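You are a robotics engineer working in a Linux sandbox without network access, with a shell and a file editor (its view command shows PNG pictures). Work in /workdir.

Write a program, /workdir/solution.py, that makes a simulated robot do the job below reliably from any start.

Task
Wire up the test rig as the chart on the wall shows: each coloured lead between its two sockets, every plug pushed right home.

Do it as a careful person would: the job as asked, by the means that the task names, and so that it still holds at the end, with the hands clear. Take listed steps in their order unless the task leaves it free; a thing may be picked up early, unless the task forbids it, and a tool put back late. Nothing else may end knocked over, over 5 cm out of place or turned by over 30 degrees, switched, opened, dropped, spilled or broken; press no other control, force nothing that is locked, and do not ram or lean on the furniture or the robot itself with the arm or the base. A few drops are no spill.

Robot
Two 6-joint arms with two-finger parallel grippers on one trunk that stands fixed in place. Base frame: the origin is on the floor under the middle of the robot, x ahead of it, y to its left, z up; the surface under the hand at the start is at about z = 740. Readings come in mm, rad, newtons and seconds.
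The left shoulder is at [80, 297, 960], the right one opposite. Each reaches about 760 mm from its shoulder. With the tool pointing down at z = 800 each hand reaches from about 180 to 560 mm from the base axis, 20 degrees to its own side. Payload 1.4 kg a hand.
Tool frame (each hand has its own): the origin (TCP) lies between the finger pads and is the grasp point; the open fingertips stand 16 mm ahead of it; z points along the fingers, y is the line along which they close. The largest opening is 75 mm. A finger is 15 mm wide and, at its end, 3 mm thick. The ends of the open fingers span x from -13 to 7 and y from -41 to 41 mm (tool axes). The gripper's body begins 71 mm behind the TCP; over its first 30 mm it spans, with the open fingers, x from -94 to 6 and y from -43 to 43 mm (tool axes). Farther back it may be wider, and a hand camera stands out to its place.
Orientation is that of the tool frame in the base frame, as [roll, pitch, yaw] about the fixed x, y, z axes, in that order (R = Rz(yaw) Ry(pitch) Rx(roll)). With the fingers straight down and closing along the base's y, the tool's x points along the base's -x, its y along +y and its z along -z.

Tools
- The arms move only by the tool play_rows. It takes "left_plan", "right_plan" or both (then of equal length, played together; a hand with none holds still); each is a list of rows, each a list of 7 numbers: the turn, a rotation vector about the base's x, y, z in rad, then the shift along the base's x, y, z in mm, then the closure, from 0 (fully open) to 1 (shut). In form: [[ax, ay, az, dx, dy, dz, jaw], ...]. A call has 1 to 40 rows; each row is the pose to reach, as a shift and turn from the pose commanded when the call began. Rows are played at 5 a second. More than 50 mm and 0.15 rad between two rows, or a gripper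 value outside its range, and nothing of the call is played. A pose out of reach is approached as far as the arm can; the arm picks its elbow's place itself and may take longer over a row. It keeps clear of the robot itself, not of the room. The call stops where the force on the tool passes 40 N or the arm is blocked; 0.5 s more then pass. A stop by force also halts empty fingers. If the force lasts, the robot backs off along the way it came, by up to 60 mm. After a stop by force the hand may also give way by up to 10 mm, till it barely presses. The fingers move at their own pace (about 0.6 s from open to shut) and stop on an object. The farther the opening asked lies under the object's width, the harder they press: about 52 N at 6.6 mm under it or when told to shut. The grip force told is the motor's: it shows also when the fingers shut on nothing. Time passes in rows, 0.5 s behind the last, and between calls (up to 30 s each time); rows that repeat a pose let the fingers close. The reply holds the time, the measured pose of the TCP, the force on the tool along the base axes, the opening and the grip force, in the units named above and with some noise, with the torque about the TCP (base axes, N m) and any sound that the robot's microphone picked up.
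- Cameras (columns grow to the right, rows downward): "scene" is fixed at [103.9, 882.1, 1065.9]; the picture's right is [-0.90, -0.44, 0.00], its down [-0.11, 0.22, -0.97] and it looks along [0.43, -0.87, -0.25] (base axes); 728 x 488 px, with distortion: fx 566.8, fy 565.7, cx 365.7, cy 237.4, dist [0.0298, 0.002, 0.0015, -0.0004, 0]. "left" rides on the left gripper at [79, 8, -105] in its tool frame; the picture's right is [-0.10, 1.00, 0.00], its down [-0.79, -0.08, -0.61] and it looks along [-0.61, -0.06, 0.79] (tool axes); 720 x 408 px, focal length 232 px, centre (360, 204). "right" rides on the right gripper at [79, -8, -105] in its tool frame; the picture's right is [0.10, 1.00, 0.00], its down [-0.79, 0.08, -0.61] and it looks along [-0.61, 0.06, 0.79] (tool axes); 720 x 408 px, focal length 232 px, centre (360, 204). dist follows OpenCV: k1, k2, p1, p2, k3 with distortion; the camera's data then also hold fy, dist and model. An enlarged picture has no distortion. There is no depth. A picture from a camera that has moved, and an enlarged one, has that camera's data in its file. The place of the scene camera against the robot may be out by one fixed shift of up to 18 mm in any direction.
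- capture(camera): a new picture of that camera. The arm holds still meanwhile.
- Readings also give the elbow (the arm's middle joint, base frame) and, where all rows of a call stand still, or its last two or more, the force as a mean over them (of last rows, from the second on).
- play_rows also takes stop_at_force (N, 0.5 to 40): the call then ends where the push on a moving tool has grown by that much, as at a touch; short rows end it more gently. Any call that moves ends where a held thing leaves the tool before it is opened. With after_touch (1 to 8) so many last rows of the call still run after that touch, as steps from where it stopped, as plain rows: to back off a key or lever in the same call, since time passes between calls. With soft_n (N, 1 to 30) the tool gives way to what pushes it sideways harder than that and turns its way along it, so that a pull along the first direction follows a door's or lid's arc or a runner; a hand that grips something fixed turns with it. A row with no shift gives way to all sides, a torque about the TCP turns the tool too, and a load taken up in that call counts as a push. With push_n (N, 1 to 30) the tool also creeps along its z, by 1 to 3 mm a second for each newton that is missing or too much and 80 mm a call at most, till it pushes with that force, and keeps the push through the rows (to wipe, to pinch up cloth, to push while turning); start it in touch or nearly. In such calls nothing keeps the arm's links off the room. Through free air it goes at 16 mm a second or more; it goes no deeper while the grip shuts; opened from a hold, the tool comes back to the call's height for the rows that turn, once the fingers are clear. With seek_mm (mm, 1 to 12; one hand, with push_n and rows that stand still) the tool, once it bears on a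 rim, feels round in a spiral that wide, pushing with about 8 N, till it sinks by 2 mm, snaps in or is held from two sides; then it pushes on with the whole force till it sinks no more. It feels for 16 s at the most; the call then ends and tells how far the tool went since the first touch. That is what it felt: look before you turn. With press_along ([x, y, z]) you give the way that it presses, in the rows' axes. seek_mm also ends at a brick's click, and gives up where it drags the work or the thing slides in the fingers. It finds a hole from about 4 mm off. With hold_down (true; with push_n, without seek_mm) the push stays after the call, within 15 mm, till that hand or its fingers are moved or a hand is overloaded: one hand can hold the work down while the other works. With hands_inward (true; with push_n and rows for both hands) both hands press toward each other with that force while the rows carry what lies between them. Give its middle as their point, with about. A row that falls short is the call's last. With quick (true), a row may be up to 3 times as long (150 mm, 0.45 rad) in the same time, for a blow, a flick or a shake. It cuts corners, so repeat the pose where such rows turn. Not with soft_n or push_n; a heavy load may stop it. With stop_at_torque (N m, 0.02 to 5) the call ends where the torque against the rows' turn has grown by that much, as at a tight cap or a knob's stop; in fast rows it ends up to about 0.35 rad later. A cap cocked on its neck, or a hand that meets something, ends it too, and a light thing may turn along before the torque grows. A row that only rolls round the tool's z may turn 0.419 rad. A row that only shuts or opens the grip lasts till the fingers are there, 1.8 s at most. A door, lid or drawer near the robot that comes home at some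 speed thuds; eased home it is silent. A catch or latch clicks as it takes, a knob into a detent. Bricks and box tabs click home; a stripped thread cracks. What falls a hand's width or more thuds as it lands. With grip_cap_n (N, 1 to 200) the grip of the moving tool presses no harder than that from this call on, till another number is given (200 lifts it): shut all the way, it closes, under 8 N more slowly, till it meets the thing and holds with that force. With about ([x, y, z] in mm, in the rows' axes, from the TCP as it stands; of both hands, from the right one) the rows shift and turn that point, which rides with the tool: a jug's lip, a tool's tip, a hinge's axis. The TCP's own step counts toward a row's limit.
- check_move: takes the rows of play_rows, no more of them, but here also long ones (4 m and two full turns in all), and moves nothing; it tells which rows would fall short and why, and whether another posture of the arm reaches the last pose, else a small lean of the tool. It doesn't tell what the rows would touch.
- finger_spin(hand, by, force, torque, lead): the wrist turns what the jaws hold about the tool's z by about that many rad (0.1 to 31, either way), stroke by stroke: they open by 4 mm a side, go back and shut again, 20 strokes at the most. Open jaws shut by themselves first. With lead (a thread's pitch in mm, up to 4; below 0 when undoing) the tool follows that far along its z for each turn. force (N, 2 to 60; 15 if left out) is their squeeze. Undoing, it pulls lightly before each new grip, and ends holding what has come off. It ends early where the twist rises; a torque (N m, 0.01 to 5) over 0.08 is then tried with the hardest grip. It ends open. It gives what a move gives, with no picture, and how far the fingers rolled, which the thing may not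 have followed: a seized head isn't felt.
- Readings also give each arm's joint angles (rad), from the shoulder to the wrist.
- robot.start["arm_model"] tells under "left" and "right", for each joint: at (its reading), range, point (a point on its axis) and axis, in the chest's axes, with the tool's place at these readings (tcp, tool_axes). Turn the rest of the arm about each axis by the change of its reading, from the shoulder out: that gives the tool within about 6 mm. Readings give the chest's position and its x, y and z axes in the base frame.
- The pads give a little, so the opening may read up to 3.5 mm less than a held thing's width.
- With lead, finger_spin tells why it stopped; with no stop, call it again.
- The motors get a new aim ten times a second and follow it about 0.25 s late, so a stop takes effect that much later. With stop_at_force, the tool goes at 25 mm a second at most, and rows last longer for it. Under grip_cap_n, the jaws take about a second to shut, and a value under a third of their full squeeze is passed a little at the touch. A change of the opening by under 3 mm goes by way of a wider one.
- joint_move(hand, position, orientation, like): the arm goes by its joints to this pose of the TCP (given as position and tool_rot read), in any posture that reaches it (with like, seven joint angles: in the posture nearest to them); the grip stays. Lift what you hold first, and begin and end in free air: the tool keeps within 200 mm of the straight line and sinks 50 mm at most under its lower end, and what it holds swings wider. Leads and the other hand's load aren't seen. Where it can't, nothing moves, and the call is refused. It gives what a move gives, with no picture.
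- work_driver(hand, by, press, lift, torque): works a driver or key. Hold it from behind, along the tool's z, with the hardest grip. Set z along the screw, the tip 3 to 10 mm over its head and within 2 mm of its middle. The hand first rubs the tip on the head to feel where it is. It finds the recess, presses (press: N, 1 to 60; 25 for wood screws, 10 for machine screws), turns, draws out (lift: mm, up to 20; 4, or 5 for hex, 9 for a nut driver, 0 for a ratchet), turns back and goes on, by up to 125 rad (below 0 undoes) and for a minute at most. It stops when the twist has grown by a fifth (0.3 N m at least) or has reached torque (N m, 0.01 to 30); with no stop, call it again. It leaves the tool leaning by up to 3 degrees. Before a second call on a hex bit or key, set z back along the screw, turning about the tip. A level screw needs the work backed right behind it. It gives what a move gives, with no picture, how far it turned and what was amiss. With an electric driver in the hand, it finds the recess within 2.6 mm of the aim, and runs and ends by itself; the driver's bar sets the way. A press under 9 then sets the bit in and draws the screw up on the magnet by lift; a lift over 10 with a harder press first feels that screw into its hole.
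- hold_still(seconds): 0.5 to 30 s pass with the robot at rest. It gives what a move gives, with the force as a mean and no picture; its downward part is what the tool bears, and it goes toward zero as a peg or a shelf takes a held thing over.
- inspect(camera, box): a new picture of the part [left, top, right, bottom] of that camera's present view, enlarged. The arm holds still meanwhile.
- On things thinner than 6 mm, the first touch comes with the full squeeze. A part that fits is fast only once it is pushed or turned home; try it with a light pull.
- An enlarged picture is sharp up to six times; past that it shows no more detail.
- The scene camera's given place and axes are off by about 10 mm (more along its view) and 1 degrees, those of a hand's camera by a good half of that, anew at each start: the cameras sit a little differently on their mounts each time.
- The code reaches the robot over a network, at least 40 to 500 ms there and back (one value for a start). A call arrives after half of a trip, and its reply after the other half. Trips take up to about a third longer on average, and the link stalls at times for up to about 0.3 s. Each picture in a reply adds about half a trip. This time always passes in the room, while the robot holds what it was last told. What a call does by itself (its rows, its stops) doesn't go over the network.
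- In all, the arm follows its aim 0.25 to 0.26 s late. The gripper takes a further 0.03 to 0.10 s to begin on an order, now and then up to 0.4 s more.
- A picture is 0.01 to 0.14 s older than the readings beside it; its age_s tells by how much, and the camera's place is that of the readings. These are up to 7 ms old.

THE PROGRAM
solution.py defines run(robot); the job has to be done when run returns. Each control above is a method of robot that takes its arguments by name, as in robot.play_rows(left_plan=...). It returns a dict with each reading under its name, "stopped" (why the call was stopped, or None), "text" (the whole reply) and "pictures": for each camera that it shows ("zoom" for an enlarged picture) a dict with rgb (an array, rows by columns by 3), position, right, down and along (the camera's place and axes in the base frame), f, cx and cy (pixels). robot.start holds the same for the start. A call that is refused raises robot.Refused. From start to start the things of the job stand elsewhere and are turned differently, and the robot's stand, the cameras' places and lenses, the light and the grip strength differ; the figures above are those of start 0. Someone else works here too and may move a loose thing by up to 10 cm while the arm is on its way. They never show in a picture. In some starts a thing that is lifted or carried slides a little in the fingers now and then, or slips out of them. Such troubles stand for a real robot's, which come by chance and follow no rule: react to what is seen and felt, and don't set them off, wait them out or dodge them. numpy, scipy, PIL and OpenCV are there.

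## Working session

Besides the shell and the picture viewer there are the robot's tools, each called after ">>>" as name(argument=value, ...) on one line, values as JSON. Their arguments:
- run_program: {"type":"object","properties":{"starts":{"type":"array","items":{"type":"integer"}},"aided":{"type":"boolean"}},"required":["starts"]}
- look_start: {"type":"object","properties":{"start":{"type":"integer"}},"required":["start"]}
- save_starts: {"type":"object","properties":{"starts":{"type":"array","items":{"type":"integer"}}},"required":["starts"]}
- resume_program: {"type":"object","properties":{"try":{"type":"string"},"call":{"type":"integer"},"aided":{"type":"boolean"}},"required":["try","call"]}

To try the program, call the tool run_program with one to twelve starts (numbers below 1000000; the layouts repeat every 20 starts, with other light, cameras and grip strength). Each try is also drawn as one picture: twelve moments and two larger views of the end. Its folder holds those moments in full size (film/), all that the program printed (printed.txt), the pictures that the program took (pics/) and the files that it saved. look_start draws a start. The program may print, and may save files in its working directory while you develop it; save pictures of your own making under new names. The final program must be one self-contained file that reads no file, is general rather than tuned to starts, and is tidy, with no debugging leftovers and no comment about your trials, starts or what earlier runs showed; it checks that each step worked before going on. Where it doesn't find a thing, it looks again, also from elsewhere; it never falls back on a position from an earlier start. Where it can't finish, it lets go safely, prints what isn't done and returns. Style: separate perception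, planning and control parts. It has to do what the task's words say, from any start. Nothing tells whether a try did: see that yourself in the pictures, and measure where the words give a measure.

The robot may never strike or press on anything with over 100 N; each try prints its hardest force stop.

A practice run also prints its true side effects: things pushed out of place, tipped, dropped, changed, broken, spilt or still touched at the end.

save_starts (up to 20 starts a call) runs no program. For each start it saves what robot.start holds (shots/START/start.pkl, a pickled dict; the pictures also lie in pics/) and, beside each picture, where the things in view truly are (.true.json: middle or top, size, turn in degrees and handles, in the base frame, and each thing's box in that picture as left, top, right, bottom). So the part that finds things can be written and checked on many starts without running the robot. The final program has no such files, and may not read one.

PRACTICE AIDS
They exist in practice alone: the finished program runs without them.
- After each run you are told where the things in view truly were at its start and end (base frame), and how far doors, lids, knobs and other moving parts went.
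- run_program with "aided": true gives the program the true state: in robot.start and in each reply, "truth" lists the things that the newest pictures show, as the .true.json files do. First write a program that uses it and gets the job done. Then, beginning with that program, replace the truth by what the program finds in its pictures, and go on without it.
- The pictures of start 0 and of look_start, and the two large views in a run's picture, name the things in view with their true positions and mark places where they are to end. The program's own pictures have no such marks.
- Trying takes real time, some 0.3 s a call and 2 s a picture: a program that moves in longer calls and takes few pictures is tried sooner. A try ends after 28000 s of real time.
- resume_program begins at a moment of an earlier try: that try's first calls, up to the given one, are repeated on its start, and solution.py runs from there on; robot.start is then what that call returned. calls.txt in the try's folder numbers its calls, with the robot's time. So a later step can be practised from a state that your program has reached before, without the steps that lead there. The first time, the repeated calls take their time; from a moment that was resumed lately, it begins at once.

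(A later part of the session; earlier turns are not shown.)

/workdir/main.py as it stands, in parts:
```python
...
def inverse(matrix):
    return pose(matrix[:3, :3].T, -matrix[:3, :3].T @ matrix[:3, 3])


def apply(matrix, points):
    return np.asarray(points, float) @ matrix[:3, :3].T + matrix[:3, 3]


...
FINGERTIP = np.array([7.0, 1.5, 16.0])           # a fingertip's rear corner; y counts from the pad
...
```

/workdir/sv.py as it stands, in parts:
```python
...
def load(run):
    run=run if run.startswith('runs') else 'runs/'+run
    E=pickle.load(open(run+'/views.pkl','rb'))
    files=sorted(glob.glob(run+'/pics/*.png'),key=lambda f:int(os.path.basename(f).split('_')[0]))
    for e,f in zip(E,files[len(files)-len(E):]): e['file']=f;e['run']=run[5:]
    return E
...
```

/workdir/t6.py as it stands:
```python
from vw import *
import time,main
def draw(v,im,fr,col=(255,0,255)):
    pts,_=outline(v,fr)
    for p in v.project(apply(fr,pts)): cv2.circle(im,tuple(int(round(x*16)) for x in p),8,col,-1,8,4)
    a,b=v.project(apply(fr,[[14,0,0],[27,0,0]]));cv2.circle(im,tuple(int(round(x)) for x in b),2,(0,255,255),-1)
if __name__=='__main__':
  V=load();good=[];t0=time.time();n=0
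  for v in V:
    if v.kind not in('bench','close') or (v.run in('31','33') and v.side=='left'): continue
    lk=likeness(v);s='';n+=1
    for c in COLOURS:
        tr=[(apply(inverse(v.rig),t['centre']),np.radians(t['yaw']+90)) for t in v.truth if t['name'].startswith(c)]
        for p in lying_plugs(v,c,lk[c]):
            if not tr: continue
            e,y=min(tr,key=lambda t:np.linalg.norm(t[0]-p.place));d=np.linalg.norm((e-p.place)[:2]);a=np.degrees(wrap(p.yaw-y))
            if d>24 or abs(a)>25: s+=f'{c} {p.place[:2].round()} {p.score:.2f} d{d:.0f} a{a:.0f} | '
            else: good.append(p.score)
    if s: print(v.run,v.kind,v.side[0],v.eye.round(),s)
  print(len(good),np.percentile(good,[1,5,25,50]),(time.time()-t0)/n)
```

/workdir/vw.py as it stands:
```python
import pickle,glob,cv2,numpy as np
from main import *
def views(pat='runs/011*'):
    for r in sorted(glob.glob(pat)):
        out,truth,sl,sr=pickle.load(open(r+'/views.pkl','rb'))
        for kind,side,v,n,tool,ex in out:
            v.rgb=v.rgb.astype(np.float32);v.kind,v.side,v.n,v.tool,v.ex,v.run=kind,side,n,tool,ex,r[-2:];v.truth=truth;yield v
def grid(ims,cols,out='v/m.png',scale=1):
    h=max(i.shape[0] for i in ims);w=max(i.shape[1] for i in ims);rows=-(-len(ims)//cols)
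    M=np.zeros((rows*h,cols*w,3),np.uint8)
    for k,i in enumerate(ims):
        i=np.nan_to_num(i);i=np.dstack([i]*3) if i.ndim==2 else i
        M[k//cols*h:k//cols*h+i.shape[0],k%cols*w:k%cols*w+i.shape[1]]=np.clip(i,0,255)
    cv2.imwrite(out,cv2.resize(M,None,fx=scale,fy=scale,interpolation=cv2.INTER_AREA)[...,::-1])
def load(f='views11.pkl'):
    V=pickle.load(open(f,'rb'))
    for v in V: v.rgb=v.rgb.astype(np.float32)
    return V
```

```bash
cd /workdir && cat src/m_*.py; cat dev.py
```

```text
# ----------------------------------------------------------------------------------------------
# Control: the job
# ----------------------------------------------------------------------------------------------

@dataclass
class Load:
    """A plug in the hand: as it lay before, and its frame in the tool's."""
    plug: Plug
    held: np.ndarray


def attempt(step):
    try:
        step()
    except Trouble as trouble:
        print(trouble)


class Job:
    HOME_GAP = 2.3                               # a plug that looks farther out is pushed again
    FEELERS = [(0, 0), (0, 2), (0, -2), (2, 0), (-2, 0), (0, 4), (0, -4), (2, 2.5), (-2, 2.5), (0, 6)]

    def __init__(self, robot):
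        self.arms = [Arm(robot, side) for side in ("left", "right")]
        self.busy = None                         # the one arm that is over the bench
        self.load = None
        self.panel, self.bench = Panel(), Bench()
        self.wiring = {}                         # colour -> its two sockets
        self.plugged = set()                     # the sockets that have their plugs

    def open_sockets(self, colour):
        return [socket for socket in self.wiring[colour] if socket not in self.plugged]

    def loops(self):
        return [pair for colour, pair in self.wiring.items() if not self.open_sockets(colour)]

    # -- getting about --

    def travel(self, arm, goal):
        """Go to a goal by way of a height that clears all leads. Empty fingers close, to catch none."""
        self.use(arm)
        here = arm.tool
        step = difference(goal, here)
        near = np.linalg.norm(step[:2]) < 40 and np.linalg.norm(step[3:]) < 0.7
        ways = [] if near else [at_height(end, TRAVEL_HEIGHT) for end in (here, goal) if end[2, 3] < TRAVEL_HEIGHT]
        arm.move(*ways, goal, opening=None if self.load else IDLE_OPENING)

    def park(self, arm):
        rest = arm.from_base(hand_pose((330, 500 * arm.outward, 970), 0, np.radians(15)))
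        arm.move(at_height(arm.tool, max(arm.tool[2, 3], 180)), rest)

    def use(self, arm):
        if self.busy not in (None, arm):
            self.park(self.busy)
        self.busy = arm

    def arm_for(self, place):
        return min(self.arms, key=lambda arm: strain(arm, place) - 120 * (arm is self.busy))

    # -- looking --

    def look(self, arm):
        view = arm.snap()
        locate(arm, view, self.panel)
        return view

    def look_down(self, arm, position, colours):
        """Look at the bench under the hand, for the loose plugs of these colours."""
        self.travel(arm, within_reach(arm, hand_pose(position, 0, np.radians(8))))
        self.bench.note(self.look(arm), {colour: len(self.open_sockets(colour)) for colour in colours})

    def overview(self, y, colours, x=-140.0):
        self.look_down(self.arm_for((x, y, 0)), (x, y, 190), colours)

    def search(self, colour):
        """Look over the bench until a loose plug of this colour is found."""
        here = self.busy.tool[1, 3]
        for x in (-140, -250, -60):
            for y in sorted((230, 60, -110, -280, -450), key=lambda y: abs(y - here)):
                self.overview(y, [colour], x)
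                if self.bench.lying[colour]:
                    return
        self.bench.doubts[colour].clear()
        raise Trouble(f"no loose {colour} plug is to be seen")

    def read_wiring(self, arm):
        for x, y, z, tilt in ((-70, -40, 350, 70), (-120, 0, 370, 72), (-60, -80, 330, 78)):
            self.travel(arm, within_reach(arm, hand_pose((x, y, z), 0, np.radians(tilt))))
            wiring = read_chart(arm.zoom([(140, 230, 350), (140, -380, 350)], 360))
            if wiring:
                self.wiring = wiring
                return
        raise Trouble("the chart can't be read")

    def examine(self, arm, plug):
        """Look at a plug from above and from the side. Returns it as it really lies, or None."""
        colour = plug.colour
        self.look_down(arm, (min(plug.place[0] + 10, -40), plug.place[1], TRAVEL_HEIGHT), [colour])
        near = [seen for seen in self.bench.lying[colour] if seen is not plug and plug.distance(seen.place) < 60]
        if near:
            plug = min(near, key=lambda seen: plug.distance(seen.place))
            views = [arm.zoom(plug.place, 200)]
            self.travel(arm, side_view(arm, plug))
            self.look(arm)
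            views.append(arm.zoom([plug.place, plug.place + 35 * unit(views[0].eye - plug.place)], 260))
            frame, share = plug_in_space([(view, likeness(view)[colour]) for view in views], plug.frame)
            seated = any(np.linalg.norm((frame - in_socket(socket))[:3, 3]) < 15 for socket in self.plugged)
            if share > 0.42 and not seated:
                return Plug(colour, frame, plug.score)
        self.bench.doubt(plug)
        return None

    def inspect(self, colour, socket):
        """Look at a socket from above: how far its plug is from home, or None if it has none."""
        arm = self.arm_for(SOCKETS[socket])
        goal = within_reach(arm, hand_pose((-45, SOCKETS[socket, 1], TRAVEL_HEIGHT), 0, np.radians(18)))
        self.travel(arm, goal)
        bench = bench_colour(self.look(arm))
        view = arm.zoom(in_socket(socket)[:3, 3], 180)
        gap, roll, clearness = seated_plug(view, socket)
        share = colour_share(view, likeness(view, bench)[colour], in_socket(socket, gap, roll))
        return gap if clearness > 0.45 and share > 0.3 else None

    # -- handling a plug --

    def hover(self, arm, goal):
        """Come down with closed fingers, which part any leads in the way, and open them above a goal."""
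        self.travel(arm, shifted(goal, 30 * Z))
        arm.settle(shifted(goal, 15 * Z), -Z, FINGERTIP * Z, 1.5)
        arm.grip(PICK_OPENING)

    def sink(self, arm, goal):
        arm.move(at_height(arm.tool, goal[2, 3] + 0.3), pace=5, touching=True)

    def pick(self, arm, plug, hold):
        """Grasp a plug. Returns the opening at which the fingers stopped; `load` tells if they have it."""
        self.hover(arm, plug.frame @ hold)
        view = self.look(arm)
        frame = slid_to_fit(view, likeness(view)[plug.colour], plug.frame, Y)
        if abs(apply(inverse(frame) @ arm.tool, FINGERTIP * Z)[1]) > 2.5:
            arm.settle(shifted(frame @ hold, 15 * Z), -Z, FINGERTIP * Z, 1.5)
        self.sink(arm, frame @ hold)
        held = centred(inverse(arm.tool) @ frame)
        along, _, above = (inverse(held) - hold)[:3, 3]
        if -5 < along < 8 and above < 6:
            arm.grip(0)
        width = arm.opening
        if PLUG_WIDTHS[0] < width < PLUG_WIDTHS[1]:
            self.load = Load(plug, held)
        else:
            self.release(arm)
        return width

    def draw_out(self, plug):
        """Pinch a plug's cable lightly, and draw the plug away from what keeps the fingers off it."""
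        arm, goal, pull = cable_hold(self.arms, plug, self.bench, self.plugged)
        self.hover(arm, goal)
        self.sink(arm, goal)
        arm.grip(IDLE_OPENING)
        arm.move(shifted(arm.tool, pull + 5 * Z), pace=10, touching=True)
        self.release(arm)

    def release(self, arm):
        """Open the fingers and lift them off the plug; its cable must not make it come along."""
        arm.grip(max(RELEASE_OPENING, arm.opening + 4))
        self.load = None
        across = arm.tool[:3, 1]
        low = shifted(arm.tool, 16 * unit(Z - across * across[2]))
        for opening, height in ((45, 35), (65, 60), (65, 90)):
            arm.move(low, pace=10, touching=True)
            arm.move(shifted(low, height * Z), pace=15, opening=opening)
            arm.grip(IDLE_OPENING)
            if arm.squeeze < 3:
                return
        arm.grip(FULL_OPENING)
        raise Trouble("a lead keeps hanging between the fingers")

    def check_load(self, arm):
        if arm.opening < PLUG_WIDTHS[0]:
            raise Trouble(f"the {self.load.plug.colour} plug slipped out of the fingers")

    def lay_down(self, arm, spot):
        goal = spot @ inverse(self.load.held)
        self.travel(arm, shifted(goal, 15 * Z))
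        self.check_load(arm)
        arm.move(shifted(goal, 0.5 * Z), pace=5, touching=True)
        colour = self.load.plug.colour
        self.bench.lying[colour].insert(0, Plug(colour, spot))
        self.release(arm)

    def insert(self, arm, socket):
        """Bring the plug in the hand to a socket, feel for the hole and push it home."""
        expected = self.load.held
        seat = seat_for(arm, socket, inverse(expected), self.plugged)
        if seat is None:
            raise Trouble(f"the {arm.side} arm does not reach {SOCKET_NAMES[socket]} with this hold")
        self.travel(arm, shifted(seat, -(PIN_LENGTH + 20) * X) @ inverse(expected))
        self.check_load(arm)
        arm.approach(shifted(seat, -(PIN_LENGTH + 10) * X) @ inverse(expected), X)
        self.look(arm)
        frame = arm.tool @ expected
        seen = inverse(arm.tool) @ held_plug(arm.zoom(frame[:3, 3], 160), frame)
        agree = np.linalg.norm(apply(seen, PIN_TIP) - apply(expected, PIN_TIP)) < 2
        longer = 0.0                             # how much farther than thought the pin stands out
        for (across, upward), held in itertools.product(self.FEELERS, [seen] if agree else [seen, expected]):
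            held = held @ pose(position=X * longer)
            depth = self.feel(arm, seat @ pose(position=(0, across, upward)) @ inverse(held), apply(held, PIN_TIP))
            if depth > 4.0:
                depth = self.push_home(arm, apply(held, PIN_TIP))
                if arm.heard_snap or depth > 11.0:
                    self.plugged.add(socket)
                    self.release(arm)
                    return
            self.check_load(arm)
            longer -= 0.6 * depth
        raise Trouble(f"the {self.load.plug.colour} plug does not find {SOCKET_NAMES[socket]}")

    def feel(self, arm, home, tip):
        """Push the pin gently toward the tool pose `home`. Returns how deep its tip got."""
        self.back_off(arm, tip, 3.0)
        arm.settle(shifted(home, -(PIN_LENGTH + 4) * X), X, tip, 0.8)
        way = 6.0 - apply(arm.tool, tip)[0]
        shares, forces = [0.15, 0.3, 0.45, 0.6, 0.75, 0.9, 1, 1, 1, 1, 1], [0, 0, 0, 2, 4, 6, 8, 8, 8, 4, 0]
        arm.push([shifted(arm.tool, share * way * X) for share in shares], forces, tip)
        if np.linalg.norm((apply(arm.tool, tip) - apply(home, tip))[1:]) > 8:
            raise Trouble(f"the {self.load.plug.colour} plug swerves off its way")
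        return apply(arm.tool, tip)[0]

    def back_off(self, arm, tip, gap):
        """Draw the pin straight back until its tip is that far before the sockets."""
        way = apply(arm.tool, tip)[0] + gap
        if way > 1:
            arm.move(shifted(arm.tool, -min(way, 30) * X), pace=8, touching=True)

    def push_home(self, arm, tip, forces=(18.0, 24.0)):
        """Push harder and harder until the plug snaps in. Returns how deep its tip got."""
        arm.heard_snap = False
        shares = np.array([0.3, 0.6, 0.8, 0.95, 1, 1, 1, 0.6, 0.2, 0, 0])
        for force in forces:
            rest = max(0.0, PIN_LENGTH - apply(arm.tool, tip)[0])
            arm.push([shifted(arm.tool, X * rest * min(1, k / 5)) for k in range(1, 12)], force * shares, tip)
            if arm.heard_snap:
                break
        return apply(arm.tool, tip)[0]

    def recover(self):
        """After a trouble: put down what the hand holds, and get clear."""
        arm = self.busy

        def put_back():
            plug = self.load.plug
            self.back_off(arm, apply(self.load.held, PIN_TIP), 15.0)
            self.lay_down(arm, level_frame([*plug.place[:2], BODY[2]], plug.yaw))

        for _ in range(2):
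            if self.load and arm.opening > PLUG_WIDTHS[0]:
                attempt(put_back)
        if self.load or arm.tool[2, 3] < 60:
            attempt(lambda: self.release(arm))

    # -- the steps of the job --

    def persist(self, step, tries):
        """Repeat a step until it tells that it is done."""
        for _ in range(tries):
            try:
                if step():
                    return True
            except Trouble as trouble:
                print(trouble)
                self.recover()
        return False

    def fetch(self, plug, plan):
        """Examine a plug and run the errand that `plan` has for it. Returns whether that was done."""
        errand = plan(plug)
        plug = self.examine(errand.arm if errand else self.arm_for(plug.place), plug)
        if plug is None:
            return False
        errand = plan(plug)
        if errand is None:
            self.bench.doubt(plug)
        elif self.pick(errand.arm, plug, errand.hold) < PLUG_WIDTHS[0]:
            self.bench.doubt(plug)
            raise Trouble(f"the fingers missed the {plug.colour} plug")
        if not self.load:
            self.draw_out(plug)
            return False
        self.bench.forget(plug)
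        self.bench.doubts[plug.colour].clear()
        if errand.socket is None:
            self.lay_down(errand.arm, errand.spot)
        else:
            self.insert(errand.arm, errand.socket)
        return True

    def lay_end(self, colour, side, y, tolerance, loops):
        """Lay a lead's plug on one side (1 left, -1 right) near y, beside these loops. Returns whether it lies so."""
        if not self.bench.lying[colour]:
            self.search(colour)
        plug = max(self.bench.lying[colour], key=lambda plug: side * plug.place[1])
        if abs(plug.place[1] - y) < tolerance and clearance(plug.place[1], loops) >= LOOP_MARGIN:
            return True
        laid = self.fetch(plug, lambda plug: laying_errand(self.arms, plug, y, loops, self.bench, self.plugged))
        self.look_down(self.busy, (-110, (2 * y + plug.place[1]) / 3, 160), [colour])
        return laid

    def lay_aside(self, colour, y, loops):
        """Lay a lead around this y, the nearer plug first so that its cable does not cross."""
        way = 1 if y > self.places(colour).mean() else -1
        for tolerance, side in itertools.product((35.0, np.inf), (way, -way)):
            self.persist(lambda: self.lay_end(colour, side, y + side * Schedule.PLUGS[1], tolerance, loops), 4)

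    def wire(self, colour):
        """Take one more step toward having both plugs of a lead in their sockets."""
        if self.open_sockets(colour):
            if not self.bench.lying[colour]:
                self.search(colour)
            plug, socket = first_end(self.bench.lying[colour], self.open_sockets(colour))
            self.fetch(plug, lambda plug: socket_errand(self.arms, plug, socket, self.loops(), self.bench, self.plugged))
            if socket in self.plugged and not self.busy.heard_snap:
                self.persist(lambda: self.make_sure(colour, socket), 3)
        return not self.open_sockets(colour)

    def make_sure(self, colour, socket):
        """Look whether a socket's plug is home; if it stands out, push it in again."""
        gap = self.inspect(colour, socket)
        if gap is None:
            self.plugged.discard(socket)
        if gap is None or gap < self.HOME_GAP:
            return True
        hold = grasp(TILTS[0])
        for arm in sorted(self.arms, key=lambda arm: strain(arm, SOCKETS[socket])):
            seat = seat_for(arm, socket, hold, self.plugged)
            if seat is not None:
                if self.pick(arm, Plug(colour, shifted(seat, -gap * X)), hold) < PLUG_WIDTHS[0]:
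                    self.plugged.discard(socket)
                elif self.load:
                    self.push_home(arm, apply(self.load.held, PIN_TIP), (18.0, 24.0, 28.0))
                    self.release(arm)
                break
        return socket not in self.plugged

    def places(self, colour):
        """The ys of a lead's loose plugs, or a guess."""
        return np.array([plug.place[1] for plug in self.bench.lying[colour]] or [SOCKETS[self.wiring[colour], 1].mean()])

    def schedule(self, colours):
        lying = {colour: self.places(colour) for colour in colours}
        return Schedule(self.wiring, lying, inverse(self.busy.calibration.rig())[1, 3])

    def next_lead(self, left):
        """Clear the place for the next of the leads that are left, and wire it. Returns its colour."""
        attempt(lambda: self.overview(SOCKETS[self.wiring[self.schedule(left).order[0]], 1].mean(), left))
        schedule = self.schedule(left)
        colour = schedule.order[0]
        for other, y in schedule.first_moves():
            loops = self.loops() + [self.wiring[c] for c in schedule.order[:schedule.order.index(other)]]
            self.lay_aside(other, y, loops)
        self.persist(lambda: self.wire(colour), 12)
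        return colour

    def prepare(self):
        """Calibrate both arms, read the chart and see where the leads lie."""
        left, right = self.arms
        self.use(left)
        survey(left, self.panel, 210)
        self.park(right)
        self.read_wiring(left)
        self.look_down(left, (-140, 120, 190), COLOURS)
        self.use(right)
        survey(right, self.panel, min(-90, apply(left.calibration.rig(), (0, -220, 0))[1]))
        self.look_down(right, (-140, -260, 190), COLOURS)
        return True

    def check_all(self):
        """Make sure of every plug. Returns the sockets whose plugs could not be seen to be home."""
        colours = {socket: colour for colour, pair in self.wiring.items() for socket in pair}
        sure = {socket for socket in sorted(self.plugged, reverse=self.busy.outward < 0)
                if self.persist(lambda: self.make_sure(colours[socket], socket), 4)}
        return sorted(set(colours) - (sure & self.plugged))

    def wire_all(self):
        """Returns the sockets that are left without their plug pushed home."""
        for _ in range(3):
            left = [colour for colour in COLOURS if self.open_sockets(colour)]
            while left:
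                left.remove(self.next_lead(left))
            missing = self.check_all()
            if not missing:
                break
        return missing

    def run(self):
        if not self.persist(self.prepare, 3):
            print("Not done: no lead is wired, as the rig or its chart could not be made out.")
        elif missing := self.wire_all():
            print("Not done: no plug is home in", ", ".join(SOCKET_NAMES[socket] for socket in missing))
        else:
            print("All leads are wired.")
        self.persist(lambda: self.park(self.busy) or True, 2)


def run(robot):
    Job(robot).run()
"""development wrapper: logs a trace, saves views and checkpoints"""
import sys,time,pickle,traceback,functools,io
sys.path.insert(0,'/workdir')
import numpy as np, main
from main import *
from devlib import Log,keep,restore
np.set_printoptions(precision=1,suppress=True,linewidth=200)
class Dev:
    def __init__(s,robot,offset=0):
        s.robot=Log(robot);s.robot.n=offset;s.views=[];s.stack=[];s.f=open('trace.txt','w');s.ck=0;s.t0=time.time();s.npic=0
        d=s
        def wrap_(cls,name,after=None,before=None,show=True):
            f=getattr(cls,name)
            @functools.wraps(f)
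            def g(*a,**k):
                d.stack.append(name)
                if before: before(*a,**k)
                try: r=f(*a,**k)
                except Trouble as e:
                    if not getattr(e,'said',0): d.say('TROUBLE',e);e.said=1
                    raise
                finally: d.stack.pop()
                if after: after(r,*a,**k)
                return r
            setattr(cls,name,g)
        s.wrap=wrap_
        def snapped(v,arm,box=None):
            d.views.append(dict(n=d.robot.n,view=v,stack=tuple(d.stack),side=arm.side,zoom=box is not None,arm=arm,tool=arm.tool,opening=arm.opening,info=dict(d.info),truth=d.robot.last.get('truth'),k=d.npic,rig=arm.calibration.rig(),mount=arm.calibration.mount()));d.npic+=1
            for e in d.views[-5:-4]: e['view']=d.slim(e['view'])
        s.info={};s.limit=offset+1100
        wrap_(Arm,'snap',snapped)
        def played(r,arm,*a,**k):
            if d.robot.n>d.limit: raise RuntimeError('call limit')
            if not r: d.say('STOP',d.stack[-2:],(d.robot.last['stopped'] or d.robot.last['text'])[:110])
            snd=[l for l in d.robot.last['text'].split('\n') if 'heard' in l.lower() and l.strip()!='heard: snap']
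            if snd: d.say('SOUND',snd)
        wrap_(Arm,'play',played)
        def rel(arm,point): return apply(arm.tool,point)-[0,SOCKETS[d.info['socket'],1],42]
        def pushed(r,arm,poses,forces,point): d.say(' push %.0f'%max(forces),d.pre,'->',rel(arm,point),'w',arm.opening,'SNAP' if 'snap' in d.robot.last['text'] else '')
        def prepush(arm,poses,forces,point): d.pre=rel(arm,point)
        wrap_(Arm,'push',pushed,prepush)
        def moved(r,arm,goal,way):
            if d.stack[-1:]==['settle']: d.res.append(round(float(np.linalg.norm(np.cross(difference(goal,arm.tool)[:3],way))),1))
        d.res=[]
        wrap_(Arm,'approach',moved)
        def settled(r,*a,**k):
            if len(d.res)>1: d.say('  settle',d.res)
            d.res=[]
        wrap_(Arm,'settle',settled)
        def desc(f): return '(%.0f %.0f %.1f) yaw %.0f pitch %.0f'%(*f[:3,3],np.degrees(np.arctan2(f[1,0],f[0,0])),np.degrees(np.arcsin(f[2,0])))
        def preex(job,arm,plug): d.info=dict(colour=plug.colour)
        wrap_(Job,'examine',lambda r,job,arm,plug:r is None and d.say('EXAMINE none',plug.colour,desc(plug.frame),[desc(p.frame) for p in job.bench.lying[plug.colour]]),preex)
        def spaced(r,views,flat): d.info['fit']=r;d.views[-1]['info']['fit']=r;d.views[-3]['info']['fit']=r;d.views[-1]['info']['flat']=flat;d.share=r[1]
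        wrap_(main,'plug_in_space',spaced);d.share=0
        def picked(r,job,arm,plug,hold):
            if not job.load: return d.say('BLOCKED',plug.colour,desc(plug.frame),'share %.2f'%d.share,'w',r,d.aside)
            d.info['held']=job.load.held;d.say('PICK',arm.side,plug.colour,desc(plug.frame),'share %.2f'%d.share,'held',(difference(job.load.held,inverse(hold))*[1,1,1,57,57,57])[[0,2,4]],'w',arm.opening,d.aside)
        wrap_(Job,'pick',picked);wrap_(Job,'draw_out',lambda r,job,plug:d.say('DRAWN',plug.colour,desc(plug.frame)))
        wrap_(Arm,'grip',lambda r,arm,o:o==IDLE_OPENING and d.stack[-1:]!=['draw_out'] and arm.squeeze>=1 and d.say('PINCH',arm.opening,arm.squeeze))
        wrap_(Job,'insert',None,lambda job,arm,socket:d.info.update(socket=socket))
        wrap_(Job,'inspect',lambda r,job,c,s:d.say('INSPECT',s,'gap %.1f roll %.0f q %.2f c %.2f'%(d.seat[0],np.degrees(d.seat[1]),d.seat[2],d.cs)),lambda job,c,s:d.info.update(socket=s))
        wrap_(main,'colour_share',lambda r,*a:setattr(d,'cs',r))
        def behind(r,v,like,frame,axis):
            if axis[1]: d.views[-1]['info'].update(plug=frame,behind=r);d.aside='aside %.1f hand %.1f'%((inverse(frame)@r)[1,3],apply(inverse(r)@d.views[-1]['arm'].tool,FINGERTIP*Z)[1])
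        wrap_(main,'slid_to_fit',behind)
        wrap_(main,'seated_plug',lambda r,*a:setattr(d,'seat',r))
        wrap_(main,'held_plug',lambda r,v,f:d.say(' INSERT',d.info['socket'],'roll %.0f'%np.degrees(np.arcsin(f[2,1])),'seen dz %.1f pitch %.0f'%(apply(inverse(f)@r,PIN_TIP)[2],np.degrees(np.arcsin((inverse(f)@r)[2,0])))))
        wrap_(Job,'lay_down',lambda r,job,arm,spot:d.say(' LAID',desc(spot)))
        def keep_(job,name):
            class P(pickle.Pickler):
                def persistent_id(s,o): return 'robot' if o is d.robot else None
            job.__dict__.pop("prepare",None)
            with open(name+'.ck','wb') as f: P(f).dump(job)
        wrap_(Job,'next_lead',None,lambda job,left:(keep_(job,f'ck{d.robot.n}'),setattr(d,'nsch',0)))
        wrap_(Job,'check_all',None,lambda job:keep_(job,f'ck{d.robot.n}'))
        def sched(S,job,colours):
            d.nsch+=1
            if d.nsch==2: d.say('PLAN %.1f'%S.cost,' '.join((str({k:int(v) for k,v in S.moves[c].items()}) if c in S.moves else '')+c for c in S.order),{c[:3]:[int(y) for y in v] for c,v in S.lying.items()})
        wrap_(Job,'schedule',sched)
        wrap_(Job,'prepare',lambda r,job:d.say('RIG',job.arms[0].calibration.state[:4]*[1,1,1,57],job.arms[1].calibration.state[:4]*[1,1,1,57]))
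        for n in 'overview read_wiring look look_down push_home search feel'.split():
            wrap_(Job,n)
        for n in ('locate','locate_by_shape'):
            wrap_(main,n,lambda r,*a,n=n,**k:r or d.say(' ',n,'FAILED',d.stack[-2:]))
    def slim(s,v):
        return dict(camera=v.camera,lens=v.lens,hidden=np.packbits(v.hidden)) if not isinstance(v,dict) else v
    def say(s,*a): print(s.robot.n,'%.0fs'%s.robot.last['time_s'],*a,file=s.f,flush=True)
    def finish(s):
        for e in s.views: e['view']=s.slim(e['view']);e.pop('arm')
        pickle.dump(s.views,open('views.pkl','wb'));s.robot.save();s.say('END real %.0f'%(time.time()-s.t0))
def resync(job,run,call):
    L=pickle.load(open(run+'/log.pkl','rb'))
    for arm in job.arms:
        side=arm.side
        def tool(r): return pose(Rotation.from_euler('xyz',r[side+'_tool_rot']).as_matrix(),r[side+'_position'])
        cmd=tool(L[0]['r'])
        for e in L[1:call+1]:
            p=e['kw'].get(side+'_plan')
            if p: cmd=tool(e['r']) if e['r']['stopped'] else nudged(cmd,np.roll(p[-1][:6],3));job.busy=arm;arm.jaw=p[-1][6]
        arm.command=cmd;arm.read(arm.robot.start)
    job.bench.doubts={c:[] for c in COLOURS}
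def go(robot,body=None,ck=None,offset=0):
    d=Dev(robot,offset)
    try:
        job=Job(d.robot) if ck is None else restore(ck,d.robot)
        if ck: job.prepare=lambda:None
        body(job,d) if body else job.run()
    except Exception: d.say(traceback.format_exc());print(traceback.format_exc()[-600:])
    finally: d.finish()
```

```bash
cd /workdir && cat stat.sh tr.sh; ./tr.sh 020_start57 1 60 170 | head -70
```

```text
#!/bin/sh
for d in runs/$1_*; do t=$d/trace.txt; echo ${d#runs/} ins $(grep -c INSERT $t) feel $(grep -c "push 8" $t) snap $(grep -c SNAP $t) laid $(grep -c LAID $t) none $(grep -c "EXAMINE none" $t) blocked $(grep -c BLOCKED $t) pinch $(grep -c PINCH $t) trouble $(grep -c "TROUBLE\|STOP" $t) maxgap $(grep INSPECT $t | awk '{print $6}' | sort -n | tail -1) minq $(grep INSPECT $t | awk '{print $10}' | sort -n | head -1) minshare $(grep PICK $t | sed 's/.*share //' | sort -n | head -1 | cut -c1-4) $(tail -1 $t); done
#!/bin/sh
grep -v "settle\|push 8\|push 18.*SNAP" runs/$1/trace.txt | awk '!/INSPECT/ || $6>2.2 || $10<0.55' | sed 's/ pitch -\?0\b//; s/ 6.0)/)/g; s/ w 10.[789]//' | cut -c1-${4:-150} | awk -v a=${2:-0} -v b=${3:-9999} '$1+0>=a && $1+0<=b'
28 53s RIG [499.2 181.3 737.3  -0.4] [492.2 180.8 738.   -0.6]
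30 61s PLAN 13.7 {'yellow': -435, 'blue': -510}white {'green': 0}red black orange green yellow blue {'gre': [194, 148], 'red': [52, 98], 'whi': [24, -16], 'bla': [-76, -1
42 85s PICK right blue (-45 -316) yaw 12 share 0.94 held [0.9 0.  0.1] aside 1.0 hand -2.2
48 97s  LAID (-100 -531) yaw -25
```

```bash
cd /workdir && ./tr.sh 020_start59 1 80 170 | head -80
```

```text
30 56s RIG [508.5 186.3 737.4  -0. ] [493.6 192.  737.6   0.4]
32 62s PLAN 13.3 {'yellow': -435, 'blue': -510}white {'green': 10}red black orange green yellow blue {'gre': [176, 200], 'red': [72, 114], 'whi': [20, -20], 'bla': [-116,
44 85s PICK right blue (-122 -374) yaw 16 share 0.97 held [-1.6  0.8 -0.5] aside 0.0 hand -0.6
50 97s  LAID (-100 -531) yaw -25
64 119s PICK right blue (-115 -346) yaw 37 share 0.97 held [-2.1  1.9 -0. ] aside 0.5 hand -0.5
70 131s  LAID (-100 -489) yaw -25
```

```bash
cd /workdir && ./tr.sh 020_start57 0 420 130 | head -75
```

```text
28 53s RIG [499.2 181.3 737.3  -0.4] [492.2 180.8 738.   -0.6]
30 61s PLAN 13.7 {'yellow': -435, 'blue': -510}white {'green': 0}red black orange green yellow blue {'gre': [194, 148], 'red': [52
42 85s PICK right blue (-45 -316) yaw 12 share 0.94 held [0.9 0.  0.1] aside 1.0 hand -2.2
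48 97s  LAID (-100 -531) yaw -25
63 125s PICK right blue (-52 -279) yaw 34 share 0.98 held [0.4 0.2 0.1] aside 1.0 hand -0.1
69 138s  LAID (-80 -489) yaw -25
83 162s PICK right yellow (-140 -297) yaw -12 share 0.98 held [ 1.4 -0.3  0.1] aside -0.5 hand -1.8
89 174s  LAID (-80 -446) yaw -25
104 201s PICK right yellow (-121 -262) yaw 45 share 1.00 held [0.1 0.1 0.1] aside 0.0 hand -2.4
110 214s  LAID (-80 -414) yaw -25
126 245s PICK left white (-90 -21) yaw 12 share 0.97 held [0.1 1.9 0.2] aside -1.0 hand 0.6
130 252s  INSERT 13 roll -10 seen dz -0.5
157 317s PICK right white (-105 -11) yaw 62 share 0.99 held [ 1.7 -0.7  0.6] w 11.1 aside 8.5 hand -11.5
161 324s  INSERT 15 roll 1 seen dz 0.0 pitch 1
172 352s PLAN 4.6 {'black': 275}orange green red black blue yellow {'gre': [194, 152], 'red': [56, 98], 'bla': [-96, 386], 'ora': 
178 361s EXAMINE none black (-108 386) yaw -82 ['(-126 -96) yaw 23 pitch 0']
195 392s BLOCKED black (-128 -105) yaw 2 share 0.64 w 23.7 aside 0.0 hand 0.7
205 411s DRAWN black (-128 -105) yaw 2
223 444s BLOCKED black (-122 -150) yaw -3 share 0.77 w 24.4 aside 1.5 hand 0.6
234 466s DRAWN black (-122 -150) yaw -3
252 503s BLOCKED black (-127 -179) yaw 10 share 0.83 w 24.1 aside 0.0 hand 0.9
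253 505s STOP ['next_lead', 'draw_out'] time_s: 504.9
left_position: [305.9, 2.6, 819.0]
left_tool_rot: [3.082, 0.566, -3.053]
left_contact_force: [0.
253 505s TROUBLE the left arm was stopped on its way
269 532s BLOCKED black (-124 -197) yaw -2 share 0.77 w 24.4 aside 2.0 hand -1.4
271 542s STOP ['next_lead', 'draw_out'] time_s: 541.6
left_position: [323.1, 500.5, 971.3]
left_tool_rot: [3.112, 0.252, 3.082]
left_contact_force: [-
271 542s TROUBLE the right arm was stopped on its way
290 582s BLOCKED black (-124 -196) yaw -1 share 0.78 w 24.1 aside 2.5 hand -1.2
292 591s STOP ['next_lead', 'draw_out'] time_s: 590.8
left_position: [323.3, 499.2, 971.1]
left_tool_rot: [3.115, 0.255, 3.089]
left_contact_force: [-
292 591s TROUBLE the right arm was stopped on its way
310 628s BLOCKED black (-124 -179) yaw 8 share 0.84 w 23.7 aside 0.0 hand 1.8
323 655s DRAWN black (-124 -179) yaw 8
342 692s BLOCKED black (-133 -129) yaw 23 share 0.91 w 23.7 aside 1.0 hand -0.7
343 694s STOP ['next_lead', 'draw_out'] time_s: 694.0
left_position: [303.9, 36.9, 819.2]
left_tool_rot: [3.076, 0.576, -2.84]
left_contact_force: [1.
343 694s TROUBLE the left arm was stopped on its way
359 722s BLOCKED black (-133 -129) yaw 22 share 0.86 w 24.1 aside 1.0 hand -1.2
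360 724s STOP ['next_lead', 'draw_out'] time_s: 724.3
left_position: [305.6, 38.1, 818.3]
left_tool_rot: [3.077, 0.576, -2.847]
left_contact_force: [0
360 724s TROUBLE the left arm was stopped on its way
377 755s BLOCKED black (-133 -128) yaw 23 share 0.85 w 24.1 aside 0.5 hand -0.5
388 777s DRAWN black (-133 -128) yaw 23
404 808s PICK left black (-149 -92) yaw 21 share 0.87 held [-0.2 -0.5 -0.3] aside 0.5 hand -1.0
410 820s  LAID (-100 296) yaw 25
414 828s EXAMINE none black (-94 -52) yaw -60 ['(-100 300) yaw 68 pitch 0']
418 836s EXAMINE none black (-94 -52) yaw -60 ['(-100 300) yaw 68 pitch 0']
left_position: [227.8, 116.4, 841.3]
left_tool_rot: [3.099, 0.703, -2.894]
left_contact_force: 
left_position: [227.9, 115.1, 842.0]
left_tool_rot: [3.103, 0.69, -2.885]
left_contact_force: [
left_position: [227.7, 119.0, 841.6]
left_tool_rot: [3.103, 0.679, -2.889]
left_contact_force: 
left_position: [227.2, 118.5, 839.5]
left_tool_rot: [3.098, 0.67, -2.892]
left_contact_force: [
left_position: [236.9, 208.3, 819.0]
left_tool_rot: [3.102, 0.433, 3.088]
left_contact_force: [
left_position: [237.6, 206.8, 818.3]
left_tool_rot: [3.098, 0.438, 3.084]
```

```bash
cd /workdir && ./tr.sh 020_start59 130 700 130 | head -75
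```

```text
133 245s  INSERT 13 roll -10 seen dz 0.6 pitch 3
163 310s BLOCKED white (-75 -30) yaw 72 share 0.97 w 24.1 aside 12.0 hand -13.2
177 344s DRAWN white (-75 -30) yaw 72
180 353s EXAMINE none white (-72 -30) yaw 60 ['(-134 -14) yaw 82 pitch 0']
195 382s PICK right white (-136 -19) yaw 82 share 0.97 held [-0.7 -0.1 -0.3] w 11.1 aside 0.5 hand -3.0
199 390s  INSERT 15 roll 1 seen dz -1.6
212 422s PLAN 4.7 {'green': 10}red black orange green yellow blue {'gre': [176, 202], 'red': [72, 114], 'bla': [-116, -78], 'ora':
224 441s PICK left green (-82 175) yaw 36 share 0.99 held [-1.7  0.6 -0.7] aside 0.0 hand -0.8
230 453s  LAID (-100 -11) yaw -25
244 475s PICK left green (-97 215) yaw 29 share 0.97 held [-2.   1.4 -0. ] aside 0.5 hand -1.0
250 487s  LAID (-80 31) yaw -25
264 508s PICK left red (-72 91) yaw -2 share 0.95 held [-3.2  2.3 -0.8] aside 0.5 hand -1.1
268 514s  INSERT 0 roll -0 seen dz -0.4
290 558s PICK left red (-59 65) yaw -62 share 0.98 held [ 0.2  0.3 -0.4] w 11.1 aside 0.0 hand 0.3
294 565s  INSERT 4 roll -0 seen dz -0.5
303 584s PLAN 1.8 black orange green yellow blue {'gre': [-6, 8], 'bla': [-78, -116], 'ora': [-156, -196], 'yel': [-446, -410], 'b
316 606s PICK left black (-64 -78) yaw 18 share 0.90 held [ 1.4  0.1 -0.1] aside 1.5 hand -1.2
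320 612s  INSERT 3 roll 0 seen dz -0.4
341 652s PICK left black (-49 -123) yaw -25 share 0.87 held [ 9.1 -0.1  2.1] aside -0.5 hand -0.3
345 659s  INSERT 1 roll -1 seen dz -0.4 pitch 3
354 678s PLAN 1.8 orange yellow green blue {'gre': [-6, 8], 'ora': [-70, 186], 'yel': [-414, -450], 'blu': [-488, -524]}
369 706s PICK left orange (-93 -71) yaw -56 share 1.00 held [-0.5  1.  -0.2] aside 0.0 hand 2.6
373 713s  INSERT 12 roll -10 seen dz -0.5
384 739s EXAMINE none orange (-54 186) yaw 7 ['(-72 74) yaw -75 pitch 0']
400 764s BLOCKED orange (-82 101 30.2) yaw 90 pitch -18 share 0.91 w 0.0 aside -1.0 hand -2.3
408 780s EXAMINE none orange (-72 118) yaw 98 ['(-76 56) yaw 90 pitch 0']
410 783s EXAMINE none orange (-76 56) yaw 90 []
422 807s EXAMINE none orange (-70 132) yaw 98 []
440 843s EXAMINE none orange (-68 92) yaw 105 []
469 905s EXAMINE none orange (-16 -302) yaw -23 ['(-52 -178) yaw -82 pitch 0']
472 914s EXAMINE none orange (-52 -178) yaw -82 []
514 1012s TROUBLE no loose orange plug is to be seen
532 1044s PICK left orange (-85 101 26.4) yaw 88 pitch -12 share 0.91 held [0.5 1.1 0. ] aside 2.5 hand -4.6
534 1052s STOP ['insert', 'approach'] stopped in row 12 (left hand): the arm was blocked; the commanded pose is now the measured o
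534 1052s TROUBLE the left arm was stopped on its way
540 1067s PINCH 4.2 49.7
543 1072s PINCH 3.2 44.2
544 1074s STOP ['next_lead', 'lay_down'] stopped in row 6 (left hand): the held thing left the tool; the commanded pose is now the
544 1074s TROUBLE the left arm was stopped on its way
563 1110s PICK left orange (-75 53 25.8) yaw 56 pitch 8 share 1.00 held [2.9 1.9 0.3] aside 2.0 hand -4.3
567 1117s  INSERT 8 roll 1 seen dz 4.0 pitch 5
577 1138s PLAN 1.6 green yellow blue {'gre': [-6, -8], 'yel': [-414, -450], 'blu': [-488, -524]}
595 1172s BLOCKED green (-112 -8) yaw -98 share 0.93 w 23.3 aside -0.5 hand 8.4
606 1192s DRAWN green (-112 -8) yaw -98
608 1198s EXAMINE none green (-112 -8) yaw -98 []
629 1245s PICK left green (-150 -4) yaw -103 share 1.00 held [1.2 0.4 0.2] w 11.1 aside -0.5 hand 14.8
633 1254s  INSERT 11 roll -6 seen dz 1.4 pitch 2
651 1297s EXAMINE none green (-138 42) yaw -105 ['(-72 -126) yaw -105 pitch 0']
665 1325s PICK left green (-76 -121 10.9) yaw -96 pitch -20 share 0.92 held [-1.1 -1.6 -0.4] w 11.1 aside 0.0 hand 0.7
669 1333s  INSERT 6 roll -8 seen dz 0.6
673 1342s TROUBLE the left arm was stopped on its way
680 1363s PINCH 3.2 4.6
683 1368s  LAID (-76 -121) yaw -96
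685 1372s EXAMINE none green (-76 -121) yaw -96 ['(-14 -60) yaw -135 pitch 0']
687 1376s EXAMINE none green (-14 -60) yaw -135 ['(-30 6) yaw 120 pitch 0']
688 1379s SOUND ['heard: pop']
694 1387s STOP ['next_lead', 'pick'] time_s: 1386.9
694 1387s TROUBLE the left arm was stopped on its way
695 1388s STOP ['examine', 'look_down'] time_s: 1387.9
695 1388s TROUBLE the left arm was stopped on its way
696 1389s STOP ['examine', 'look_down'] time_s: 1388.9
696 1389s TROUBLE the left arm was stopped on its way
697 1390s STOP ['examine', 'look_down'] time_s: 1389.9
697 1390s TROUBLE the left arm was stopped on its way
698 1391s STOP ['examine', 'look_down'] time_s: 1390.8
698 1391s TROUBLE the left arm was stopped on its way
699 1392s STOP ['overview', 'look_down'] time_s: 1391.7
699 1392s TROUBLE the left arm was stopped on its way
699 1392s PLAN 1.6 yellow blue {'yel': [-414, -450], 'blu': [-488, -524]}
700 1393s STOP ['examine', 'look_down'] time_s: 1392.7
700 1393s TROUBLE the left arm was stopped on its way
```

```bash
cd /workdir && cat mv.py t15.py | head -60
```

```text
"""mv.py COLS SCALE RUN:a-b[z|w] ... -> v/m.png"""
import sys
from sv import *
ims=[]
for a in sys.argv[3:]:
    run,rng=a.split(':');kind=rng[-1] if rng[-1] in 'zw' else '';rng=rng.rstrip('zw');lo,_,hi=rng.partition('-')
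    for e in load(run):
        if int(lo)<=e['n']<=int(hi or lo) and kind in('','z' if e['zoom'] else 'w'):
            ims.append(label(view(e).rgb[::-1,::-1][(60 if not e['zoom'] else 0):],'%s %d %s'%(run[-2:],e['n'],'/'.join(e['stack'][1:-1]))))
grid(ims,int(sys.argv[1]),'v/m.png',float(sys.argv[2]))
from sv import *
from t6 import draw
ims=[]
for run in sys.argv[2:]:
  for e in load(run):
    if 'behind' in e['info'] and e['stack'][-2:]==('pick','look'):
        a=(inverse(e['info']['plug'])@e['info']['behind'])[1,3]
        if abs(a)<float(sys.argv[1]): continue
        v=view(e);k=v.project(e['info']['plug'][:3,3]);S=3
        im=cv2.resize(v.rgb,None,fx=S,fy=S,interpolation=cv2.INTER_CUBIC)
        for fr,c in ((e['info']['plug'],(255,0,255)),(e['info']['behind'],(0,255,0))):
            for p in v.project(apply(fr,outline(v,fr)[0])): cv2.circle(im,tuple(((p+.5)*S).astype(int)),1,c,-1)
        ims.append(label(cv2.getRectSubPix(np.clip(im,0,255),(260,260),(float(k[0]*S),float(k[1]*S)))[::-1,::-1],'%s %d %s %.1f'%(run[-2:],e['n'],e['info']['colour'],a)))
print(len(ims));grid(ims[:24],6 if len(ims)>8 else 4,'v/m.png',1)
```

```bash
cd /workdir && python3 mv.py 3 0.75 020_start57:146-160w 020_start59:152-165w && python3 -c "
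from PIL import Image;print(Image.open('v/m.png').size)"
```

```text
(1620, 261)
```

View /workdir/v/m.png

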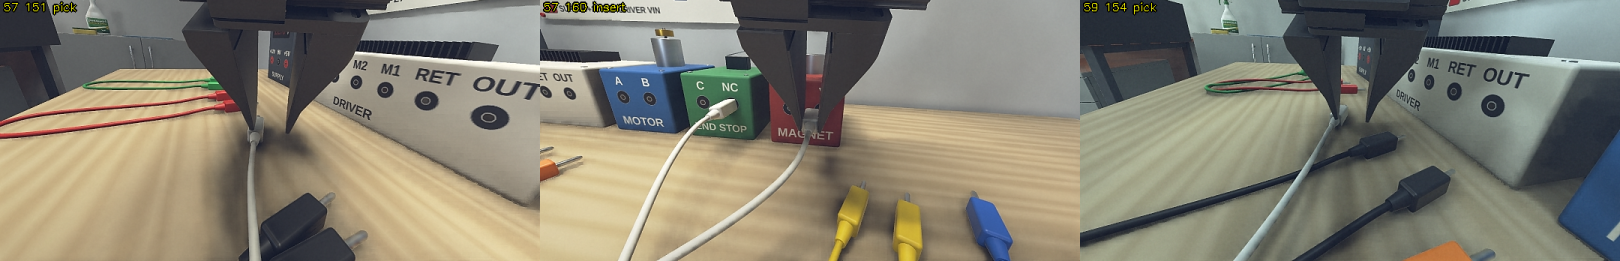

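```bash
cd /workdir && cat sv.py && cat > t20.py <<'E'
from sv import *
import glob
rows=[]
for d in sorted(glob.glob('runs/020_*')):
  run=d[5:]
  for e in load(run):
    if 'behind' in e['info'] and e['stack'][-2:]==('pick','look'):
        f=e['info']['plug'];t=e['tool']
        tip=apply(inverse(f)@t,FINGERTIP*[1,0,1]);tip2=apply(t,FINGERTIP*[1,0,1])
        a=(inverse(f)@e['info']['behind'])[1,3]
        rows.append((run[-2:],e['n'],e['side'][0],e['info']['colour'],np.degrees(np.arctan2(f[1,0],f[0,0])),*f[:2,3],*tip,a))
print(len(rows))
A=np.array([r[4:] for r in rows]);print(np.percentile(A[:,3:],[2,10,50,90,98],axis=0).round(1))
for r in rows:
    if abs(r[10])>3 or abs(r[8])>4 or abs(r[9]-np.median(A[:,5]))>3.5: print(*r[:4],np.round(r[4:],1))
E
python3 t20.py
```

```text
"""sv.py RUN COLS SCALE calls... -> v/m.png ; load(run) -> entries with rebuilt Views"""
import sys,glob,os,pickle,cv2,numpy as np
from main import *
from vw import grid
np.set_printoptions(precision=1,suppress=True,linewidth=200)
def load(run):
    run=run if run.startswith('runs') else 'runs/'+run
    E=pickle.load(open(run+'/views.pkl','rb'))
    files=sorted(glob.glob(run+'/pics/*.png'),key=lambda f:int(os.path.basename(f).split('_')[0]))
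    for e,f in zip(E,files[len(files)-len(E):]): e['file']=f;e['run']=run[5:]
    return E
def view(e):
    v=View.__new__(View);v.rgb=cv2.imread(e['file'])[...,::-1].astype(np.float32);d=e['view']
    v.camera,v.lens=d['camera'],d['lens'];v.hidden=np.unpackbits(d['hidden'])[:v.rgb[...,0].size].reshape(v.rgb.shape[:2])>0
    return v
def label(im,t):
    im=np.ascontiguousarray(im);cv2.putText(im,t,(4,14),0,.5,(0,0,0),3);cv2.putText(im,t,(4,14),0,.5,(255,255,0),1);return im
if __name__=='__main__':
    E=load(sys.argv[1]);want=[]
    for a in sys.argv[4:]:
        lo,_,hi=a.partition('-');want+=[e for e in E if int(lo)<=e['n']<=int(hi or lo)]
    grid([label(view(e).rgb[::-1,::-1][(60 if not e['zoom'] else 0):],'%d %s'%(e['n'],'/'.join(e['stack'][1:-1]))) for e in want],int(sys.argv[2]),'v/m.png',float(sys.argv[3]))
258
[[-14.5  -3.3   8.4  -2.9]
 [-13.3  -1.9   9.1  -1. ]
 [-11.9  -0.3  10.4   0. ]
 [-10.4   1.5  12.3   1. ]
 [ -9.4   2.6  14.8   2.5]]
53 336 l black [ -71.8 -122.8 -125.4  -10.6    0.7   14.2    0. ]
54 259 l yellow [ -32.3 -143.7 -261.7   -8.6   -0.    15.1    0. ]
56 158 r white [ 62.4 -96.  -14.4 -11.9  -1.1  10.9   6. ]
57 151 r white [  61.6 -104.5  -10.5  -13.5   -1.2    9.7    8.5]
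57 722 l black [   0.9 -103.   379.6  -12.8    2.3   11.4    3.5]
58 103 r yellow [  73.7 -176.  -221.5  -11.7    0.6   11.6   -7. ]
58 501 l blue [ -90.2 -181.4 -310.7  -10.    -0.3   14.5    0. ]
58 560 r blue [ -97.7 -144.9 -330.7  -13.4    1.1   10.6   -6. ]
59 154 r white [ 72.1 -74.6 -29.9 -13.1  -0.4   6.9  12. ]
59 589 l green [ -98.  -112.3   -8.3   -8.9    5.6   16.5   -0.5]
59 623 l green [-102.9 -149.5   -4.2  -14.9   12.2   15.    -0.5]
60 478 l yellow [ -68.1 -112.8 -426.9  -10.7    0.5   12.5   -7.5]
62 157 r white [  75.9 -114.7  -41.7  -12.3   -3.2   14.9   -0.5]
62 182 r white [  82.  -155.4  -38.5  -11.5   -3.6   14.9   -0.5]
66 481 l yellow [ -65.4  -96.3 -428.6  -11.8    1.7   12.2   -8. ]
66 515 l yellow [ -79.1 -131.5 -435.5   -8.6   -2.1   15.3    0. ]
```

```bash
cd /workdir && python3 t15.py 5 020_start56 020_start57 020_start58 020_start59 020_start60 020_start66
```

```text
7
```

View /workdir/v/m.png

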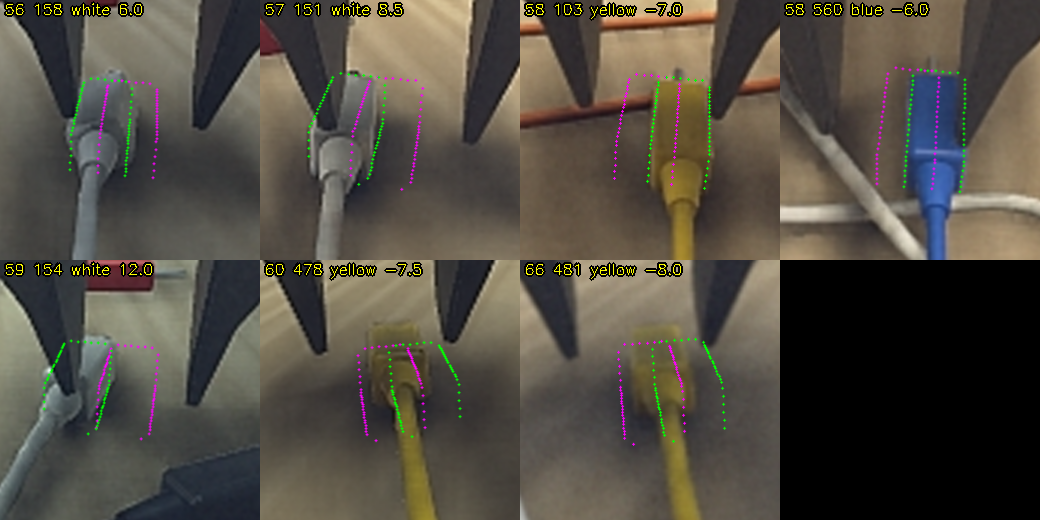

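```bash
cd /workdir && for d in runs/018_* runs/020_*; do t=$d/trace.txt; echo ${d#runs/} $(grep RIG $t | head -1 | sed 's/.*RIG \[//' | awk '{print $1,$2}') $(grep PLAN $t | sed -n 1p | cut -d' ' -f5- | sed "s/ {'gre': \[.*//; s/[':]//g") laid $(grep -c LAID $t) none $(grep -c "EXAMINE none" $t) blk $(grep -c BLOCKED $t) tr $(grep -c TROUBLE $t) $(tail -1 $t | cut -d' ' -f1); done | cut -c1-170
```

```text
018_start41 536. 237.5 {green 275}red black {yellow -115, blue -435}white {orange -240}yellow orange green blue laid 8 none 0 blk 0 tr 0 587
018_start42 535.1 193.7 {yellow -435, blue -510}white {green 10}red black orange green yellow blue laid 6 none 1 blk 1 tr 0 556
018_start44 528.9 186.2 {green 275}red black {yellow -110, blue -435}white {orange -240}yellow orange green blue laid 4 none 0 blk 0 tr 0 491
018_start48 540.8 199.3 {green 275}red black {yellow -105, blue -435}white {orange -240}yellow orange green blue laid 8 none 0 blk 1 tr 0 641
018_start50 543.8 96.5 {green 275}red black {yellow -95, blue -435}white {orange -240}yellow orange green blue laid 8 none 1 blk 1 tr 1 619
018_start51 523.9 139.9 {yellow -435, blue -510}white {green 5}red black orange green yellow blue laid 6 none 2 blk 1 tr 11 951
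018_start52 551.8 90.1 {green 275}red black {yellow -460}orange blue white green yellow laid 4 none 0 blk 0 tr 0 517
018_start67 544.4 186.9 {green 275}red black {yellow -120, blue -435}white {orange -240}yellow orange green blue laid 8 none 0 blk 2 tr 0 644
020_start53 522.9 190.3 {yellow -435, blue -510}white {green 5}red black orange green yellow blue laid 6 none 0 blk 1 tr 0 605
020_start54 533.8 234.9 {green 275}red black {yellow -120, blue -435}white {orange -240}yellow orange green blue laid 9 none 1 blk 0 tr 1 636
020_start55 543.4 183.8 {green 275}red black {yellow -115, blue -435}white {orange -240}yellow orange green blue laid 8 none 0 blk 0 tr 0 619
020_start56 530. 133.6 {yellow -435, blue -510}white {green 15}red black orange green yellow blue laid 6 none 0 blk 0 tr 0 598
020_start57 499.2 181.3 {yellow -435, blue -510}white {green 0}red black orange green yellow blue laid 7 none 10 blk 14 tr 242 1096
020_start58 556.4 81.9 {yellow -445, blue -520}white {green 15}red black orange green yellow blue laid 7 none 1 blk 0 tr 0 641
020_start59 508.5 186.3 {yellow -435, blue -510}white {green 10}red black orange green yellow blue laid 7 none 12 blk 3 tr 221 912
020_start60 549.7 227.9 {green 275}red black {yellow -435}orange blue white green yellow laid 4 none 0 blk 0 tr 0 540
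020_start62 534.7 193. {yellow -435, blue -510}white {green 10}red black orange green yellow blue laid 6 none 1 blk 1 tr 0 594
020_start66 542.9 247.1 {green 275}red black {yellow -435}orange blue white green yellow laid 4 none 1 blk 1 tr 0 572
020_start68 540.5 199.6 {green 275}red black {yellow -105, blue -435}white {orange -240}yellow orange green blue laid 8 none 0 blk 0 tr 0 630
020_start71 526.2 139.8 {yellow -435, blue -510}white {green 5}red black orange green yellow blue laid 6 none 0 blk 0 tr 0 571
```

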